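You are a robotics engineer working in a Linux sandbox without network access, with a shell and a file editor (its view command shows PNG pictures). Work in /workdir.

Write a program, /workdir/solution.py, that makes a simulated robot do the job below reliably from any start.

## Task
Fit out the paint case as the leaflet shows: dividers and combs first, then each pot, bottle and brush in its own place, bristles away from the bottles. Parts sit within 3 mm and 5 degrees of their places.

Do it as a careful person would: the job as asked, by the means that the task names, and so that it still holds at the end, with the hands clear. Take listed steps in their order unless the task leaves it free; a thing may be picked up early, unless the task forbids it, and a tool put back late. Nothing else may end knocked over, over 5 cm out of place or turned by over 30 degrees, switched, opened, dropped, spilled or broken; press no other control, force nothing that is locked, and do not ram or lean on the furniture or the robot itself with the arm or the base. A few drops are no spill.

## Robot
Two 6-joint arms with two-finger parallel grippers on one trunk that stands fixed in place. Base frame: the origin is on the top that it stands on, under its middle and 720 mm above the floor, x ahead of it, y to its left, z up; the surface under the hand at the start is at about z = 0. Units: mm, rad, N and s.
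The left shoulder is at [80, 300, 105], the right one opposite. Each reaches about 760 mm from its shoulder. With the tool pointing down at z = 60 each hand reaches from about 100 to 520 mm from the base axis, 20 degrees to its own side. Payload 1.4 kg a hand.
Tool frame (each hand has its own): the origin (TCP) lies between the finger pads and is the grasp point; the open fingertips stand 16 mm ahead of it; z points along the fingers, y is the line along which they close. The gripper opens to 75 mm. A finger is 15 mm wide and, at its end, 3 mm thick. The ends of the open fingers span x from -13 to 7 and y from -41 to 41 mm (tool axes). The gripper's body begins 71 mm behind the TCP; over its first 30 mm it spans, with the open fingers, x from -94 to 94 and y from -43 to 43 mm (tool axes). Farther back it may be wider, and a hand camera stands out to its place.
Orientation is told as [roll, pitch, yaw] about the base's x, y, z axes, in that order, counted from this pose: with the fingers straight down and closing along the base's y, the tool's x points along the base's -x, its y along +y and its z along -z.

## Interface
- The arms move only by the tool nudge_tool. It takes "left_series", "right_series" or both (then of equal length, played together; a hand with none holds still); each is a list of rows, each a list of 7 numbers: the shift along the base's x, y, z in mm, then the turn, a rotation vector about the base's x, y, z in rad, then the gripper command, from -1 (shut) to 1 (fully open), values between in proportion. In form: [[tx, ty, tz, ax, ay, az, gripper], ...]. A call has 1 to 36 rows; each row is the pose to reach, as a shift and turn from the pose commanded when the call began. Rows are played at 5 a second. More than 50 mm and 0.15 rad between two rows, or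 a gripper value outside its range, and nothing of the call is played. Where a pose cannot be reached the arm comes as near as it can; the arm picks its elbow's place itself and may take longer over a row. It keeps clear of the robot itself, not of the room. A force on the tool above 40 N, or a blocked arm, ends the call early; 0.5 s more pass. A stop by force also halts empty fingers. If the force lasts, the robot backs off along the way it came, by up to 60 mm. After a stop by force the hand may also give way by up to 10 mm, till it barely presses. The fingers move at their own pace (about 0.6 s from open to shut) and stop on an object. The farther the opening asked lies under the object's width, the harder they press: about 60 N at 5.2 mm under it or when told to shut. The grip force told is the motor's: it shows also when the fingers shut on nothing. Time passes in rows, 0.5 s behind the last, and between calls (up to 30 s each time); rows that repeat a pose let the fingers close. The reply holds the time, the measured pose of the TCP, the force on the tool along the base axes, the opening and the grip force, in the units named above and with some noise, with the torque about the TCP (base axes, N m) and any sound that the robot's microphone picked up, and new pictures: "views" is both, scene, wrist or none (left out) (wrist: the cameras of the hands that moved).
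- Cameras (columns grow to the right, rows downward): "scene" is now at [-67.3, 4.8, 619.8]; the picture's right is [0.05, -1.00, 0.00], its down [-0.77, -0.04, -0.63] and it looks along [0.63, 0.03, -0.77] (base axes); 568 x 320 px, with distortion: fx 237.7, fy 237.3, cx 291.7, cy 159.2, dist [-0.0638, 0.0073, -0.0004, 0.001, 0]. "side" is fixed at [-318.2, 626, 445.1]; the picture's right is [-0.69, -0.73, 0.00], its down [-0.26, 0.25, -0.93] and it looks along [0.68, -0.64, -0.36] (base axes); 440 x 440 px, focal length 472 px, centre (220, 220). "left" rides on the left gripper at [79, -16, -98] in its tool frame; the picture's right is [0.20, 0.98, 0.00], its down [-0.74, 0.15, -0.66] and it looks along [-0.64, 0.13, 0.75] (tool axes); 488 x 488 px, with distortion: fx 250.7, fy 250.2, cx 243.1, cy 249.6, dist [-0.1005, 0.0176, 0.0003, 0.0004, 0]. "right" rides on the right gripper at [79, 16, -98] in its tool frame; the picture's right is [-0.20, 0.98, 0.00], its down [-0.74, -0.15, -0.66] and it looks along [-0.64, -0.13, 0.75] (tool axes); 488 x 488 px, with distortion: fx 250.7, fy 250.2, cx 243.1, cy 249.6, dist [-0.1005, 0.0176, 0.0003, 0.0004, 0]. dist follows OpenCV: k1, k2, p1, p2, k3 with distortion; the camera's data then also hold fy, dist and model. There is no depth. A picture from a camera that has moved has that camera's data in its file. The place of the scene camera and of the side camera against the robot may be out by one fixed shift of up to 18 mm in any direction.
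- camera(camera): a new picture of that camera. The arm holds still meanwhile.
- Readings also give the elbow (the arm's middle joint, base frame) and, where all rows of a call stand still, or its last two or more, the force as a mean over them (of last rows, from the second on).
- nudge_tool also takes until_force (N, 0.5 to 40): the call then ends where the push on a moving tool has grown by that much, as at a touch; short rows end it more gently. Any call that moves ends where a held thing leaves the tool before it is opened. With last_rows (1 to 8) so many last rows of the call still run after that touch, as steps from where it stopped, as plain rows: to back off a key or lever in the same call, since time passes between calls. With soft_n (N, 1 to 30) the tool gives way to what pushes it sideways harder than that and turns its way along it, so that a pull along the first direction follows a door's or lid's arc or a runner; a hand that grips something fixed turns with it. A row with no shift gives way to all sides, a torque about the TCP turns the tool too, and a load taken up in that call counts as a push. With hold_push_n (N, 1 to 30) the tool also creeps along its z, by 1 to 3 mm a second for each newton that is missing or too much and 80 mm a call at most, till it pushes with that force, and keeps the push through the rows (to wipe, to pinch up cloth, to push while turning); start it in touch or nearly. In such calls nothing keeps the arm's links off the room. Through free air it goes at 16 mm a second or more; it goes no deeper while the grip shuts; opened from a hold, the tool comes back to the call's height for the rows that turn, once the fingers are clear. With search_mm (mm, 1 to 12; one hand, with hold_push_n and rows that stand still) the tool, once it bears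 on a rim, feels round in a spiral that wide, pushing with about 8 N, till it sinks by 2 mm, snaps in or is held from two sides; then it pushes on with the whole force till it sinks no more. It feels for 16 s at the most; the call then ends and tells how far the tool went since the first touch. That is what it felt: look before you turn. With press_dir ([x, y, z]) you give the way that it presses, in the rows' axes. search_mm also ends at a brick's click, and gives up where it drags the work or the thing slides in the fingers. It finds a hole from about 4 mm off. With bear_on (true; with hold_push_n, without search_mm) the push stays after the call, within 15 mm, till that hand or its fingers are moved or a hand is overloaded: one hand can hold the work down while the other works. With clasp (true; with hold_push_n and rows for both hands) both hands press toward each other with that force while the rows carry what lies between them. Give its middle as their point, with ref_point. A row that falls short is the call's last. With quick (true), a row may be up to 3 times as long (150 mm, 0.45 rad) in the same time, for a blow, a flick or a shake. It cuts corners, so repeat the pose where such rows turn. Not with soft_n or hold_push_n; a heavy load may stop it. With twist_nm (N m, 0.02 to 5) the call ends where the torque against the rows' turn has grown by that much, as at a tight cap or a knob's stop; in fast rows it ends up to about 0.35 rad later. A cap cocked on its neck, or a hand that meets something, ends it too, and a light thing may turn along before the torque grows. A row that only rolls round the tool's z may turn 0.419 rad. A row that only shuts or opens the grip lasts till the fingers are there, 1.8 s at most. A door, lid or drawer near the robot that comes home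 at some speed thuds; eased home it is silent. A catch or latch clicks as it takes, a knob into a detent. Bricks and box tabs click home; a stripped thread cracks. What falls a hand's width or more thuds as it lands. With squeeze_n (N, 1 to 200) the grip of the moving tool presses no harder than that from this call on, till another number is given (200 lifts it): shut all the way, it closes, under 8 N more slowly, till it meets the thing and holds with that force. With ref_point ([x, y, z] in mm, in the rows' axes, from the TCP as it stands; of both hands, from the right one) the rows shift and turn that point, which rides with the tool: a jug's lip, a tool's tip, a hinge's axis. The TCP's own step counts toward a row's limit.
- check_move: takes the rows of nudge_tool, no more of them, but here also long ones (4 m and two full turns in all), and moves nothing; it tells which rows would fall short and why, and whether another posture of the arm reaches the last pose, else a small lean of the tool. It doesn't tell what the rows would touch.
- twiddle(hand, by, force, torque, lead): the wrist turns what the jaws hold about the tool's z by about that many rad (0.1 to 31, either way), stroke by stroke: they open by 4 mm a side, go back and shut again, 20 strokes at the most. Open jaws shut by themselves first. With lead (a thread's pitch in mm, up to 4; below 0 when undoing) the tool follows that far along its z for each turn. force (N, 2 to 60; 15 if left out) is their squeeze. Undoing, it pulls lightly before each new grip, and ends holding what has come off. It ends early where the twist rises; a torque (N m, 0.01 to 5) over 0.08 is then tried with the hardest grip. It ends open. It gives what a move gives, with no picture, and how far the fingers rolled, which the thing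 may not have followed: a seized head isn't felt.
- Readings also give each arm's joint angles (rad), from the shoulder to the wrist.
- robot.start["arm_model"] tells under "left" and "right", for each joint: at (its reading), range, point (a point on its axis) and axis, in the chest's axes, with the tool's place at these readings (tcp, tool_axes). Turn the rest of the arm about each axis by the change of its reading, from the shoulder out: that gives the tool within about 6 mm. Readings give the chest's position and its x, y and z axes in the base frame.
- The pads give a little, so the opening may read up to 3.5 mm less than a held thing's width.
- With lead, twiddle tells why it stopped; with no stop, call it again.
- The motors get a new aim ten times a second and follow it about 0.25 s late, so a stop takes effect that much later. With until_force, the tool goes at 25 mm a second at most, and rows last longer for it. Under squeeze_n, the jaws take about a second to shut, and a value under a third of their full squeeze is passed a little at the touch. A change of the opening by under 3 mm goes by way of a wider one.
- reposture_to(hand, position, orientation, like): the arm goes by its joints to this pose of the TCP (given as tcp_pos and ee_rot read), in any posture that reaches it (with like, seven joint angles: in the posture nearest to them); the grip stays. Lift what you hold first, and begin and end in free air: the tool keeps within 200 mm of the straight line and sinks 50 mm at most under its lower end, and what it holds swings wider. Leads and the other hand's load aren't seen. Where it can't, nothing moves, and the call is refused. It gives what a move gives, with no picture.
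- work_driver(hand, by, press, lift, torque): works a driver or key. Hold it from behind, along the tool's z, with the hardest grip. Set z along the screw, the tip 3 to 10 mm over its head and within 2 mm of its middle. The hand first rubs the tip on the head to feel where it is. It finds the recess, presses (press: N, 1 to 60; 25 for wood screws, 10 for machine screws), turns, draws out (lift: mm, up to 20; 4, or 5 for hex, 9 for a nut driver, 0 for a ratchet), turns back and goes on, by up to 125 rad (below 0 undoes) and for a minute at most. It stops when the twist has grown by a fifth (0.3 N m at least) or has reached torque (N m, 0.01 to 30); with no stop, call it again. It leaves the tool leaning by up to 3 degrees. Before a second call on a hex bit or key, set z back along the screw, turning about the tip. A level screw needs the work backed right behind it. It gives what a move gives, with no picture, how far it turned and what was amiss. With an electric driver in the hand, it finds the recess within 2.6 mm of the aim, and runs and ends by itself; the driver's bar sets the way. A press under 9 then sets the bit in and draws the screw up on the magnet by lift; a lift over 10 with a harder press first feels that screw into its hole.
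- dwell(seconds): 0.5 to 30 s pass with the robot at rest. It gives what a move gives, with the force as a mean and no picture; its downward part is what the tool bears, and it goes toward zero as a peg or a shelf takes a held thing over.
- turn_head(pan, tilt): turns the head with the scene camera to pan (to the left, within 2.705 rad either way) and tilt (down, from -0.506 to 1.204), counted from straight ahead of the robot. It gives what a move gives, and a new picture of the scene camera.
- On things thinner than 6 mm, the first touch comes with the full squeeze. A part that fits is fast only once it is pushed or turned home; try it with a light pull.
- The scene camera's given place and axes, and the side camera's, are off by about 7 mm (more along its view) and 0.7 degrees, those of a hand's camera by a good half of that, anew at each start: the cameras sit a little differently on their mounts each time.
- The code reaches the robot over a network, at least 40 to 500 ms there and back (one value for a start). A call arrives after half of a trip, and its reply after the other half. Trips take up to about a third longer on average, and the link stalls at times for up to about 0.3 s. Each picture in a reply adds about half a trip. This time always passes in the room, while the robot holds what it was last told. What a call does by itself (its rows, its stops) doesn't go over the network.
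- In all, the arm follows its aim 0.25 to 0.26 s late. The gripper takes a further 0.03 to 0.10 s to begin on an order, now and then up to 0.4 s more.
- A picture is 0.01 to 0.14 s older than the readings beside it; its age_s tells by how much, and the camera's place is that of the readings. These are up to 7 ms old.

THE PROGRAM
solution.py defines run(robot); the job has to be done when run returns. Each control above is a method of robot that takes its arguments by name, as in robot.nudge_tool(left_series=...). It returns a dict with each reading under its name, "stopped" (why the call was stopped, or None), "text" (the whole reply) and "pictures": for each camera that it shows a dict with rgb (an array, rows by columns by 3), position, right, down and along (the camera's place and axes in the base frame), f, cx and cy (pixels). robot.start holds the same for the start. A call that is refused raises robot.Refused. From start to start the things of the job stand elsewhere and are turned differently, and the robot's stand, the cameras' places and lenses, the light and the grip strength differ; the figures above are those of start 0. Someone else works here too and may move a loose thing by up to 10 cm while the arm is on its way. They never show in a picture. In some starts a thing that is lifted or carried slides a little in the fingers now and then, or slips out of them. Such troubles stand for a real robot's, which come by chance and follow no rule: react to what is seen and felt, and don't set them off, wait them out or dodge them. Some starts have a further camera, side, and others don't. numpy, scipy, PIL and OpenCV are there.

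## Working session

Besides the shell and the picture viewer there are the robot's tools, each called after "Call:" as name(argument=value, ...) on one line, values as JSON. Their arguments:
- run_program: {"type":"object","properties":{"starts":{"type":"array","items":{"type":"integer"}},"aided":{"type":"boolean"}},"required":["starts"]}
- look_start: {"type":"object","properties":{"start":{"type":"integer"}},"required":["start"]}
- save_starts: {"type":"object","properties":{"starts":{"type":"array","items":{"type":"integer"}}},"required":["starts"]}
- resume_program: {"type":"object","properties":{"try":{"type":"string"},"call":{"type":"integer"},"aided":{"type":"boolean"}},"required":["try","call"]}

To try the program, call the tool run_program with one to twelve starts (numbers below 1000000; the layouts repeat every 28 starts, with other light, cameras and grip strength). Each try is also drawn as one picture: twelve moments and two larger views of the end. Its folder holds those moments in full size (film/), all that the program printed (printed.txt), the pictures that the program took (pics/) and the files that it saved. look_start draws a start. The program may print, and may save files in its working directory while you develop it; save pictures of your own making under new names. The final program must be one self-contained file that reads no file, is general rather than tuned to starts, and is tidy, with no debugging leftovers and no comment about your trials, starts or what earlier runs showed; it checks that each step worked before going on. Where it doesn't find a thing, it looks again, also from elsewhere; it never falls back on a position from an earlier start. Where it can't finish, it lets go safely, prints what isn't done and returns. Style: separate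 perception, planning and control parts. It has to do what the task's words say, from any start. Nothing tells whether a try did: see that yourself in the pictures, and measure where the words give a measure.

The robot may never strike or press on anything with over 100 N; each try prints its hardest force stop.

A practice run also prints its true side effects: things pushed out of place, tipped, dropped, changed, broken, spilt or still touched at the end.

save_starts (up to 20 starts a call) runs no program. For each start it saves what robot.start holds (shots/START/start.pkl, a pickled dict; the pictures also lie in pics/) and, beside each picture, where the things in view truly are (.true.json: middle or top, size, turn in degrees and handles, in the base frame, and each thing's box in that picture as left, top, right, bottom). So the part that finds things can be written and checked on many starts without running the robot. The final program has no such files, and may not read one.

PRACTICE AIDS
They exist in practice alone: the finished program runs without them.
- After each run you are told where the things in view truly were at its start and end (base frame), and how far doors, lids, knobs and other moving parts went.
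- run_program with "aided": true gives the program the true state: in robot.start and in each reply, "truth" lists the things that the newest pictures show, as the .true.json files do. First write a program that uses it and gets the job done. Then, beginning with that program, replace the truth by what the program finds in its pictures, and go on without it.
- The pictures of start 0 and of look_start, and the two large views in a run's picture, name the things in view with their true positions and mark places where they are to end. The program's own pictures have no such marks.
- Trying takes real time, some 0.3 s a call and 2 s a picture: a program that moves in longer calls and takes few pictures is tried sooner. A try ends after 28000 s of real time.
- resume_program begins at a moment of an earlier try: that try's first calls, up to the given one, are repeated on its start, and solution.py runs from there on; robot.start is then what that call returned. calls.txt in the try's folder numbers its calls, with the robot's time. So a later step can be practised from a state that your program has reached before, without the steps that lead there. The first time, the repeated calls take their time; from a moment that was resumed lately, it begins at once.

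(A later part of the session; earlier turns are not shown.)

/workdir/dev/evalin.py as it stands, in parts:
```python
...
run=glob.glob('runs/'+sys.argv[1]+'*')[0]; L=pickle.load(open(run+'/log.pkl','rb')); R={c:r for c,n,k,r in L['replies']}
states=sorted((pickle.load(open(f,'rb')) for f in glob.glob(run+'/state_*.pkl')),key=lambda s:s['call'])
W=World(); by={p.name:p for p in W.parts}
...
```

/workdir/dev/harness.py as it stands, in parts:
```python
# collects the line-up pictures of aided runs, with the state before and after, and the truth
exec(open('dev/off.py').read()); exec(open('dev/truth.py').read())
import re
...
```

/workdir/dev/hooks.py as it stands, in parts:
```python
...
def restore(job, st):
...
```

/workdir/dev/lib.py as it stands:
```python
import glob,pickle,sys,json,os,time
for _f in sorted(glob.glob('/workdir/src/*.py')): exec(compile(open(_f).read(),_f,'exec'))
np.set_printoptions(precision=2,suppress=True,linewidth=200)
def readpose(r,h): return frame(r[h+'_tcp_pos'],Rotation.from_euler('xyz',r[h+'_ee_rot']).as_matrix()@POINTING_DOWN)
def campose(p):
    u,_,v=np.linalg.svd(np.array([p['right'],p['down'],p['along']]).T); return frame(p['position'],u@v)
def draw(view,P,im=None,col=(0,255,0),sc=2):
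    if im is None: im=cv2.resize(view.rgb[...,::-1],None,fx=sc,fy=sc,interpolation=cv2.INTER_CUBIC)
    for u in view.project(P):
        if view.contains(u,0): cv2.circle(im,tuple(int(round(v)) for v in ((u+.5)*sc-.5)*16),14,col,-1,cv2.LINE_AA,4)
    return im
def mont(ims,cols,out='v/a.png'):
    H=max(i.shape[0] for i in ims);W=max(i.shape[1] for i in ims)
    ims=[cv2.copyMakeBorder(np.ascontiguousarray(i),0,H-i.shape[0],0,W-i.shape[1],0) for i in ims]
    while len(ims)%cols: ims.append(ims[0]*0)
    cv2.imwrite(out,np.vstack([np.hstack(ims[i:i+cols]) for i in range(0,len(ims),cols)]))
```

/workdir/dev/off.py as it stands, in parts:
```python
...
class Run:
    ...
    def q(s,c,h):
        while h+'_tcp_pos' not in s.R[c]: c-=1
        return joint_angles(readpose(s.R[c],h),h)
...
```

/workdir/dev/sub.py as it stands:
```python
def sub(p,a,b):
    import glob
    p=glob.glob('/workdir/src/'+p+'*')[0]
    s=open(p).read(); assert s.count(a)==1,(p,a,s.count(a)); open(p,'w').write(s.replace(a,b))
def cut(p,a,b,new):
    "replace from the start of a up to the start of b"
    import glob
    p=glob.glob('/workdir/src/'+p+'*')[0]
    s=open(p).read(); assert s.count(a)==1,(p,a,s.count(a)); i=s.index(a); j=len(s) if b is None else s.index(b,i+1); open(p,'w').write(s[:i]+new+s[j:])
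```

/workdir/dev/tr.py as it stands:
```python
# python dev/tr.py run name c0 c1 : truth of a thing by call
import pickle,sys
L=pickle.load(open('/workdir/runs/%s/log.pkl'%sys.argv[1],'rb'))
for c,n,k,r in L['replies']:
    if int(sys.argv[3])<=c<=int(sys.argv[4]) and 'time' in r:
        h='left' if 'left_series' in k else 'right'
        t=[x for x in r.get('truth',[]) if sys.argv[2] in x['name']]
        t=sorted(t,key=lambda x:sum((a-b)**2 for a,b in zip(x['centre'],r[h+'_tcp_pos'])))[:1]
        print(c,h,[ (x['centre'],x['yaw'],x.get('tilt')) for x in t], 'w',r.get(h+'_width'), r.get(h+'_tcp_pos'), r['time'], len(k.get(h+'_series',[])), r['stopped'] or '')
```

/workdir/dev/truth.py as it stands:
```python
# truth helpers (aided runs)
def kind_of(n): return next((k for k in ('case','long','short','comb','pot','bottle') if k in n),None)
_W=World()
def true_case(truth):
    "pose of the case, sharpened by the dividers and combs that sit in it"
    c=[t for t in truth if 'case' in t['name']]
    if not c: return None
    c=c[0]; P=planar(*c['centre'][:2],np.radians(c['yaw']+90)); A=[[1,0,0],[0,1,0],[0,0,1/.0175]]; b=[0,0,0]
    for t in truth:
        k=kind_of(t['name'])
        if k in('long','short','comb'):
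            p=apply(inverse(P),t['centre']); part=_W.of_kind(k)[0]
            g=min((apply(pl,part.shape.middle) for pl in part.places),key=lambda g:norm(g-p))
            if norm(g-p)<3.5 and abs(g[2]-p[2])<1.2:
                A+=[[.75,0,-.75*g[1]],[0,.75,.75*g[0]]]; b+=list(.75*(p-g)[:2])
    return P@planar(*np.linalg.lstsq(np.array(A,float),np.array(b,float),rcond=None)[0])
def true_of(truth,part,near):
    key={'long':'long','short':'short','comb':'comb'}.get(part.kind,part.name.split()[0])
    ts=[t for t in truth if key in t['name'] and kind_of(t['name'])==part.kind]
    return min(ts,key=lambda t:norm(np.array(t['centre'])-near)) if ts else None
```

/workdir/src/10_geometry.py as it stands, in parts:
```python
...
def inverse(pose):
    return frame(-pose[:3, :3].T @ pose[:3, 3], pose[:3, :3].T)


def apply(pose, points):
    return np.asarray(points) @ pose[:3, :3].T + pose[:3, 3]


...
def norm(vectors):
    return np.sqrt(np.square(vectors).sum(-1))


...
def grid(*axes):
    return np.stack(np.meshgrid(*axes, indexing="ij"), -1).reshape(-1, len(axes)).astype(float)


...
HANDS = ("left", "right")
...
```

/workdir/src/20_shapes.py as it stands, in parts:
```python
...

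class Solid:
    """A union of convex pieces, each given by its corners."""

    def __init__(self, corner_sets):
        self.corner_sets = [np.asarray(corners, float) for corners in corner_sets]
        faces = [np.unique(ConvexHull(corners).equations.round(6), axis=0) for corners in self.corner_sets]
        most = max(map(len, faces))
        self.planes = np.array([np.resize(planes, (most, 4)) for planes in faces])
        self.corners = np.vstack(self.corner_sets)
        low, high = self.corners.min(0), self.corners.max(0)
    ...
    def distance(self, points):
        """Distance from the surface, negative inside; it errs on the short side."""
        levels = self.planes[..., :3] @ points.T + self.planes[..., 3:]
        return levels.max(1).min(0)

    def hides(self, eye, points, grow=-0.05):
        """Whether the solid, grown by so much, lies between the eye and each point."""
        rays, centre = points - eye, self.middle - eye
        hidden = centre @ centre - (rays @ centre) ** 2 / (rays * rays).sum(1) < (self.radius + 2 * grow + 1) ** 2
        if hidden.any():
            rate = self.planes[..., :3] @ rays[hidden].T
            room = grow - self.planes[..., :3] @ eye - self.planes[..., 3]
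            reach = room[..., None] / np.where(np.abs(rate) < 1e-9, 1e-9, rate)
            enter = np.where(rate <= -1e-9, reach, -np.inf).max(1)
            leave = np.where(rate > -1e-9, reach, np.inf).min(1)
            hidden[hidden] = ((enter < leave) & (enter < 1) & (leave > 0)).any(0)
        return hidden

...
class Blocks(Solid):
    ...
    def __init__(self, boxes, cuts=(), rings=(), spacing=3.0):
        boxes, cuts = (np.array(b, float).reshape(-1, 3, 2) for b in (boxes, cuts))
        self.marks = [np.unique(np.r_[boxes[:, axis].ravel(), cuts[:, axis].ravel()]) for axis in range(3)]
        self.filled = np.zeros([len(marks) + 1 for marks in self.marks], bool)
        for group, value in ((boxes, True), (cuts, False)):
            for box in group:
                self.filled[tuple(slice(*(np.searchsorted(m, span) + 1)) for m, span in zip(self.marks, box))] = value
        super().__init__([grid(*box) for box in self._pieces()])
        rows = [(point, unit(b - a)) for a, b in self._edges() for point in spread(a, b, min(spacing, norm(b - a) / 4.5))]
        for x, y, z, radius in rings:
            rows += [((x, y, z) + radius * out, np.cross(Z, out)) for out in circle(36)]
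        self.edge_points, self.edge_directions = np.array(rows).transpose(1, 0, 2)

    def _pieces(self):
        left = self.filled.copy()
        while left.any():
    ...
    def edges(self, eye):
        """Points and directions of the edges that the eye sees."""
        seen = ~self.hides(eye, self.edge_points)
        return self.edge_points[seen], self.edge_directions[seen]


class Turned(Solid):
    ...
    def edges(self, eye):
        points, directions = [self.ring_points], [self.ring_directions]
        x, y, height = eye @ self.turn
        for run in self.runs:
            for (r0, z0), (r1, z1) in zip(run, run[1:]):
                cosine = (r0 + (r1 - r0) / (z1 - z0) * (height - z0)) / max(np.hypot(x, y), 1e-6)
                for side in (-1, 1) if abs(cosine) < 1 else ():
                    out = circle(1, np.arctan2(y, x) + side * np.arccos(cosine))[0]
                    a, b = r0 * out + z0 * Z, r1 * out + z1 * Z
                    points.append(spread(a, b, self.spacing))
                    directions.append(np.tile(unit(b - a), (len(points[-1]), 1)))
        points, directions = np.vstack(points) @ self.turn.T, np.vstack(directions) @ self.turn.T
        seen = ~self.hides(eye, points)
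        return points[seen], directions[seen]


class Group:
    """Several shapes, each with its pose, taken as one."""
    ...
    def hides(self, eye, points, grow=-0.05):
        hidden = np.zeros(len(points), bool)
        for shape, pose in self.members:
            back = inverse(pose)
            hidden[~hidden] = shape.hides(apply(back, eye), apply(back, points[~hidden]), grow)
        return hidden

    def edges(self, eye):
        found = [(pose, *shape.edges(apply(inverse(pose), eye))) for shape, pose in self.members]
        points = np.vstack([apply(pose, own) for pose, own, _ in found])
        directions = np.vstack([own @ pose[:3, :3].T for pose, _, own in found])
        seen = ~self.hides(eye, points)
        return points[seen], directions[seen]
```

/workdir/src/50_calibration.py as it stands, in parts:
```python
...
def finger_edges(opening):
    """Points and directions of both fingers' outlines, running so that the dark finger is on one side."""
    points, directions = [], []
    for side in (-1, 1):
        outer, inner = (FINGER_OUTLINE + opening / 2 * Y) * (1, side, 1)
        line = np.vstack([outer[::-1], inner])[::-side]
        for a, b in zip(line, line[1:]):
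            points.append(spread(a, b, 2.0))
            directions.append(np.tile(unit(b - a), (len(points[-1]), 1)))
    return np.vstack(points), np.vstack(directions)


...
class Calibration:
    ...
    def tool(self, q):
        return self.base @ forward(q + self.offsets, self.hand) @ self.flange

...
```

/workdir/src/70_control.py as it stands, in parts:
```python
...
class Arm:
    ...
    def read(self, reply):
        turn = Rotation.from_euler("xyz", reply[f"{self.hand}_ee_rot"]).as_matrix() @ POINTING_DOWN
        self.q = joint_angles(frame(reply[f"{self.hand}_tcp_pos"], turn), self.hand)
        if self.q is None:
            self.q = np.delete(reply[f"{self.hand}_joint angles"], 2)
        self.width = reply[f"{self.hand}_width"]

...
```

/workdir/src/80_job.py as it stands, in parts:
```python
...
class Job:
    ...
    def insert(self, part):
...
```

```bash
cd /workdir && export OMP_NUM_THREADS=1 OPENBLAS_NUM_THREADS=1 && cat > /tmp/ed.py <<'EOF'
import sys; sys.path.insert(0,'/workdir/dev')
from sub import *
sub('20','''        self.edge_points, self.edge_directions = np.array(rows).transpose(1, 0, 2)
''','''        self.edge_points, self.edge_directions = np.array(rows).transpose(1, 0, 2)
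        inward = sum(np.outer(self.distance(self.edge_points + 0.1 * way) < 0, way) for way in grid(*[(-1, 1)] * 3))
        self.bevelled = self.edge_points + BEVEL * np.sign(inward)
''')
sub('20','''        return self.edge_points[seen], self.edge_directions[seen]
''','''        return self.bevelled[seen], self.edge_directions[seen]
''')
sub('20','''class Solid:
''','''BEVEL = 0.17  # how far inside its sharp edge a wooden edge shows


class Solid:
''')
sub('20','''        seen = ~self.hides(eye, points)
        return points[seen], directions[seen]


class Group''','''        seen = ~self.hides(eye, points)
        return points[seen], directions[seen]


class Group''')
cut('20','        found = [(pose, *shape.edges',None,'''        points, directions = [], []
        for member in self.members:
            shape, pose = member
            own, along = shape.edges(apply(inverse(pose), eye))
            seen = ~self.hides(eye, apply(pose, own), -1.5 * BEVEL, but=member)
            points.append(apply(pose, own[seen]))
            directions.append(along[seen] @ pose[:3, :3].T)
        return np.vstack(points), np.vstack(directions)
''')
sub('20','''    def hides(self, eye, points, grow=-0.05):
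        hidden = np.zeros(len(points), bool)
        for shape, pose in self.members:
''','''    def hides(self, eye, points, grow=-0.05, but=None):
        hidden = np.zeros(len(points), bool)
        for shape, pose in (member for member in self.members if member is not but):
''')
EOF
python /tmp/ed.py; cat > dev/events.py <<'EOF'
# python dev/events.py run : slides in the hand, and things that moved by themselves (aided runs)
exec(open('dev/off.py').read()); exec(open('dev/truth.py').read())
for d in sorted(glob.glob('runs/'+sys.argv[1]+'_*')):
    R=Run(d.split('/')[-1]); last={}; held={}; out=[]
    sts=sorted(glob.glob(d+'/state_*.pkl'),key=lambda f:int(f.split('_')[-1][:-4]))
    if not sts: continue
    restore(R.job,sts[-1])
    for c in sorted(R.R):
        r=R.R[c]
        if 'time' not in r or 'truth' not in r: continue
        T={a.hand:a.calibration.tool(R.q(c,a.hand)) for a in R.job.arms}
        now={}
        for t in r['truth']: now.setdefault(t['name'],[]).append(t)
        inhand=[]
        for h in HANDS:
            if r[h+'_grasp_force']>5 and r[h+'_width']>2:
                t=min((t for t in r['truth'] if 'case' not in t['name']),key=lambda t:norm(t['centre']-T[h][:3,3]),default=None)
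                if t and abs(apply(inverse(T[h]),t['centre'])[1])<4 and norm(t['centre']-T[h][:3,3])<80:
                    p=apply(inverse(T[h]),t['centre']); inhand.append(t)
                    if h in held and norm(p-held[h])>3.2: out.append('%d slid %s %s z%d'%(c,t['name'],(p-held[h]).round(),t['centre'][2]))
                    held[h]=p
            else: held.pop(h,None)
        for n,ts in now.items():
            if n in last and len(last[n])==len(ts):
                for t in ts:
                    o=min(last[n],key=lambda o:norm(np.subtract(o['centre'],t['centre']))); m=np.subtract(t['centre'],o['centre'])
                    if norm(m)>3.5 and t not in inhand and (len(ts)==1 or min(norm(t['centre']-T[h][:3,3]) for h in HANDS)<150): out.append('%d moved %s %s t%d'%(c,n,m,t['tilt']))
            last[n]=ts
    print(d[-7:],'; '.join(out))
EOF
python dev/events.py 024
```

```text
_start1 44 moved long divider [ 0.  0. 24.] t0; 63 slid long divider [-0.  0. -4.] z43; 74 moved long divider [ 0.  1. -5.] t0; 86 slid short divider [ 0.  1. -4.] z97; 91 moved wooden paint case [4. 1. 0.] t0; 102 moved short divider [ 1.  0. -4.] t0; 111 slid short divider [ 0.  0. -3.] z97; 126 slid short divider [ 1.  2. -3.] z90; 175 slid brush comb [-2. -4. -2.] z61; 199 slid red paint pot [-0. -5. -1.] z103; 217 slid orange paint pot [-2. -6. -5.] z189; 218 moved orange paint pot [-10. 211. -79.] t1; 220 moved orange paint pot [ -1.   5. -35.] t0; 221 moved orange paint pot [  1.  -1. -14.] t0; 236 moved yellow paint pot [ 78. 248. 132.] t12; 237 moved yellow paint pot [-14. 151. -77.] t0; 239 slid yellow paint pot [ 2. -6. -5.] z73; 240 moved yellow paint pot [1. 0. 4.] t0; 242 moved yellow paint pot [  2.  -1. -20.] t0; 275 slid blue paint pot [-3. -0. -3.] z109
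start10 71 slid short divider [ 2.  2. -2.] z97; 84 moved short divider [2. 3. 0.] t0; 107 moved wooden paint case [-3.  6.  0.] t0; 107 moved long divider [-3.  7.  0.] t0; 107 moved short divider [-3.  7.  0.] t0; 107 moved short divider [-3.  7.  0.] t0; 133 moved green paint pot [-3. -2.  1.] t6; 135 slid brush comb [ 2.  1. -2.] z194; 136 slid brush comb [-3.  2.  5.] z195; 137 slid brush comb [-2. -1.  3.] z112; 151 slid brush comb [ 1.  0. -4.] z64; 167 slid red paint pot [ 1. -2.  4.] z104; 184 slid orange paint pot [-1.  5. -0.] z270; 185 slid orange paint pot [ 1. -2.  3.] z107; 238 slid blue paint pot [ 1. -3. -3.] z153
start11 54 slid long divider [-1.  1. -5.] z43; 64 moved long divider [ 1.  0. -4.] t0; 98 slid short divider [-2.  3.  2.] z44; 112 slid short divider [ 4.  1. -2.] z84; 184 slid orange paint pot [-2. -0. -4.] z152; 201 slid yellow paint pot [-3.  2. -2.] z107; 255 slid blue paint pot [-3. -1. -1.] z131; 323 slid oil bottle [-3. -0. -2.] z114; 381 slid brush comb [-3.  2. -7.] z20; 394 slid brush comb [-83.  -6.  41.] z20
start12 106 moved short divider [-1.  5.  0.] t10; 108 slid short divider [3. 1. 5.] z88
_start2 76 moved short divider [0. 4. 0.] t0; 91 moved short divider [0. 6. 0.] t10; 121 moved short divider [-1.  4.  0.] t0; 173 slid red paint pot [ 0. -0. -6.] z136; 231 moved yellow paint pot [207.  53. 119.] t14; 232 slid yellow paint pot [ 1. -2. -4.] z107; 247 slid green paint pot [-5. -2. -5.] z113; 328 slid oil bottle [3. 2. 0.] z105
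_start3 69 moved short divider [0. 4. 0.] t0; 69 moved short divider [0. 4. 0.] t0; 69 moved short divider [0. 4. 0.] t0; 86 moved short divider [0. 7. 0.] t10; 102 moved short divider [0. 8. 0.] t10; 102 moved short divider [0. 8. 0.] t10; 104 slid short divider [ 2. -0.  3.] z88; 132 slid short divider [ 3. -4.  5.] z170; 184 slid red paint pot [-2. -3.  2.] z107; 233 slid yellow paint pot [1. 4. 2.] z187; 250 slid green paint pot [-0.  3.  1.] z188; 398 slid brush comb [ 0.  3. -2.] z20; 399 slid brush comb [ 0.  2. -8.] z20
_start4 41 slid long divider [-2. -2. -1.] z92; 61 slid short divider [ 1.  2. -3.] z94; 76 slid short divider [2. 3. 1.] z90; 91 slid short divider [ 0.  3. -2.] z93; 106 slid short divider [ 2.  3. -1.] z93; 154 slid brush comb [ 1.  0. -4.] z91; 171 slid red paint pot [-1. -0. -4.] z111; 185 slid orange paint pot [-4. -1. -4.] z111; 200 slid yellow paint pot [-2. -3. -1.] z109; 270 slid green paint pot [-2. -1. -3.] z108; 290 slid purple paint pot [-2. -1. -7.] z109; 323 slid oil bottle [ 2. -5. -2.] z120; 324 slid oil bottle [-5.  1. -1.] z100
_start5 44 slid long divider [-2. -2. -2.] z91; 66 slid short divider [-1.  1. -3.] z93; 83 slid short divider [-1.  1. -3.] z94; 99 slid short divider [-0.  2. -3.] z95; 164 slid brush comb [ 1. -3. -6.] z59; 182 slid red paint pot [-4. -2. -1.] z145; 183 slid red paint pot [ 2.  1. -3.] z184; 198 slid orange paint pot [ 1. -3. -6.] z188; 216 slid yellow paint pot [-2. -3. -6.] z109; 231 slid blue paint pot [-2. -3. -6.] z109
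_start6 52 slid long divider [-2. -0. -4.] z43; 61 slid long divider [-1. -0. -4.] z43; 71 slid long divider [-2.  1. -5.] z43; 79 slid long divider [-3.  0. -5.] z43
_start7 79 slid short divider [ 1.  2. -3.] z94; 180 slid red paint pot [-2. -2. -8.] z143; 197 slid orange paint pot [-3. -2. -6.] z111; 214 slid yellow paint pot [-3. -1. -5.] z109; 229 slid green paint pot [-4. -2. -3.] z107; 245 slid blue paint pot [-3. -1. -2.] z109
_start8 43 slid long divider [-4. -1. -2.] z91; 61 moved short divider [0. 4. 0.] t1; 63 slid short divider [ 2.  2. -2.] z96; 96 slid short divider [ 3.  3. -1.] z92; 111 slid short divider [3. 2. 1.] z90; 126 slid short divider [3. 2. 1.] z94; 161 slid brush comb [-2. -2. -4.] z61; 167 moved brush comb [-1.  0. -6.] t0; 178 slid red paint pot [-3. -0. -6.] z189; 195 slid orange paint pot [-6. -1. -5.] z110; 276 slid blue paint pot [ 2. -1.  2.] z107
_start9 102 slid short divider [-0.  3. -4.] z96; 116 moved short divider [ 0.  0. 19.] t3; 117 slid short divider [ 1.  2. -3.] z96; 133 slid short divider [ 1.  3. -3.] z97; 188 slid red paint pot [-0. -3. -0.] z107; 225 slid yellow paint pot [-3. -1. -4.] z123; 244 slid green paint pot [-3. -3. -1.] z104
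```

```bash
cd /workdir && export OMP_NUM_THREADS=1 OPENBLAS_NUM_THREADS=1 && awk '$1<=55' runs/024_start2/log.txt | grep -v "'case'" | cut -c1-120 | tail -22; python dev/tr.py 024_start2 long 30 56 | cut -c1-60 | awk 'NR%3==0'; awk '$1<=76' runs/024_start9/log.txt | grep -v "locate" | cut -c1-120 | tail -22; python dev/tr.py 024_start3 short 99 104;  awk '$1>=98 && $1<=104' runs/024_start3/log.txt | cut -c1-120
```

```text
41   locate ['stand'] e0.41 c0.60 s1.15 sh1.00 [ 4.71 12.61 -1.09  0.04  0.02 -2.69] 0.2s
41   locate ['stand'] e0.41 c0.46 s1.00 sh1.00 [ 2.2   3.49 -3.11 -0.15 -0.    1.51] 0.2s
41   locate ['stand'] e0.30 c0.52 s0.98 sh1.00 [-7.2  -6.44  1.5   0.04  0.03 -3.5 ] 0.3s
43   locate ['stand'] e0.33 c0.67 s1.27 sh1.00 [ 4.71 -0.42 -1.83  0.11 -0.06 -2.2 ] 0.5s
43   locate ['stand'] e0.32 c0.69 s1.27 sh1.00 [ 6.54 -5.71 -1.15  0.03  0.02  0.71] 0.4s
43   locate ['stand'] e0.29 c0.57 s1.12 sh1.00 [ 1.66 -5.03 -0.91 -0.12  0.18  0.6 ] 0.4s
43   locate ['stand'] e0.28 c0.58 s0.98 sh0.90 [ 0.53 -7.25  0.12  0.07  0.    3.56] 0.3s
43   locate ['stand'] e0.32 c0.59 s1.06 sh0.92 [ 0.1  -5.77 -0.41  0.04  0.01 -2.33] 0.3s
45   locate ['stand'] e0.28 c0.54 s1.07 sh1.00 [-14.37   5.45  -0.3    0.07  -0.18  -1.62] 0.5s
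45   locate ['stand'] e0.46 c0.61 s1.17 sh0.97 [-8.26  7.05  0.16 -0.03 -0.01  2.22] 0.2s
45   locate ['stand'] e0.39 c0.47 s0.97 sh1.00 [ 0.73 -5.26 -0.03  0.03  0.04 -6.68] 0.2s
45   locate ['stand'] e0.26 c0.61 s1.09 sh1.00 [-8.24 -6.13 -1.21  0.03 -0.03 -1.91] 0.2s
45   locate ['stand'] e0.25 c0.58 s0.95 sh0.89 [ 4.44 -7.41 -1.07 -0.02  0.08  8.11] 0.3s
49 found stand [216.91 158.77   0.85] 0.89 1.91
52   locate ['stand'] e0.93 c0.92 s2.02 sh1.00 [-9.97 15.06  0.8  -0.11  0.01 -0.16] 0.5s
52   locate ['stand'] e0.93 c0.90 s2.01 sh1.00 [ 4.08  1.3   0.81 -0.1   0.    1.65] 0.4s
52   locate ['stand'] e0.39 c0.48 s0.88 sh0.97 [ -6.58 -15.39   1.3    0.17  -0.04   0.26] 0.3s
52   locate ['stand'] e0.73 c0.44 s1.24 sh0.97 [19.07 -1.53  1.17 -0.17  0.    1.66] 0.4s
52   locate ['stand'] e0.31 c0.52 s0.94 sh1.00 [-9.31  0.18  0.82 -0.01  0.01 -7.8 ] 0.4s
52 plan long divider left 0.48 False [-67.5    0.    28.     0.24  -0.     3.13]
55   locate ['stand'] e0.85 c0.95 s2.05 sh0.82 [-1.75  0.55  0.38  0.35  0.15  0.14] 0.6s
55   locate ['long divider'] e0.88 c0.66 s1.47 sh0.47 [-0.01 -0.05 -0.1  -0.01  0.09 -0.03] 0.2s
35 left [([200.0, 149.0, 20.0], -91.0, 0)] w 74.8 [158.2, 55
39 right [([200.0, 149.0, 20.0], -91.0, 0)] w 74.7 [332.2, -
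44 right [([200.0, 149.0, 20.0], -91.0, 0)] w 74.7 [285.0, -
48 right [([200.0, 149.0, 20.0], -91.0, 0)] w 74.7 [-160.4, 
51 left [([200.0, 149.0, 20.0], -91.0, 0)] w 74.8 [213.8, 12
56 left [([200.0, 149.0, 20.0], -91.0, 0)] w 19.1 [194.6, 72
5 found case [365.53 374.57   2.73] 0.57 1.32
5 found divider rack [472.19 715.33   2.11] 0.70 1.76
5 found stand [196.12 390.44   0.19] 0.87 1.96
5 found brush rack [180.15 652.08  -1.36] 0.85 1.49
5 found red pot [251.55 250.09   1.25] 0.85 1.55
5 found orange pot [310.46 133.36  -1.19] 0.89 1.48
5 found yellow pot [250.49 -11.18  -0.89] 0.85 1.70
5 found green pot [178.43 181.71  -0.31] 0.86 1.59
5 found blue pot [384.44 127.34  -1.88] 0.92 1.73
5 found brown bottle [545.28  20.13   0.81] 0.95 1.55
5 found oil bottle [448.1  131.92   1.17] 0.89 1.40
5 found comb 1 [258.59 489.75  -0.16] 0.80 1.71
28 found case [365.83 374.7    2.62] 0.70 1.43
28 found leaflet [519.69 394.26   7.86] 0.86 1.36
29 found comb 2 [260.53 -90.36  -0.49] 0.69 1.16
44 calibrated right 6 [1.2  0.66 0.47 1.18 1.27 3.04] [-0.04  0.41  0.06 -4.19  0.84 -3.62] [16.38 -1.46  0.02]
59 calibrated left 6 [1.1  0.33 0.73 0.56 0.44 0.78] [-0.62 -0.16  0.11  1.07 -0.93  1.92] [ 0.02 -0.23 -0.  ]
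75 found purple pot [115.2  409.35  -1.93] 0.95 1.96
75 checkpoint prepared wall 369
75 plan long divider left 0.54 False [-67.5    0.    28.     0.24  -0.     3.13]
99 left [([400.0, 167.0, 20.0], -90.0, 10)] w 19.1 [366.4, 151.1, 93.9] 227.6 5 
101 left [([400.0, 167.0, 20.0], -90.0, 10)] w 19.1 [403.1, 160.9, 47.3] 232.2 14 
102 left [([400.0, 169.0, 20.0], -90.0, 3)] w 4.0 [403.1, 160.6, 47.5] 233.4 2 
103 left [([399.0, 170.0, 44.0], -90.0, 3)] w 4.0 [402.4, 161.1, 72.0] 234.8 4 
104 left [([423.0, -109.0, 88.0], -91.0, 1)] w 4.0 [421.2, -126.4, 118.3] 238.3 13 
98   locate ['case'] e0.90 c0.80 s1.74 sh0.62 [ 2.    0.63 -0.91  0.38  0.3   0.06] 0.7s
98   locate ['short divider 1'] e1.00 c0.64 s1.58 sh0.57 [-0.04 -0.04  0.57 -0.24 -0.11 -0.02] 0.1s
98 inspected short divider 2 [-0.04 -0.04  0.57 -0.24 -0.11 -0.02]
98 checkpoint done short divider 2 wall 425
98 plan short divider 3 left 1.97 False [ 3.   0.  29.   0.  -0.6  0. ]
100   locate ['divider rack'] e0.68 c0.92 s1.88 sh1.00 [ 0.97  3.58 -2.5   0.69  0.18 -0.03] 0.8s
100   locate ['short divider 1'] e0.77 c0.77 s1.59 sh0.91 [ 1.04  1.83  0.88 -3.34  0.04 -0.22] 0.2s
101 at grip [ 0.12 -0.47  0.07 -0.18 -0.34 -0.  ]
102 width 4.00 [ 0.12 -0.79  0.23 -0.37 -0.4  -0.13]
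```

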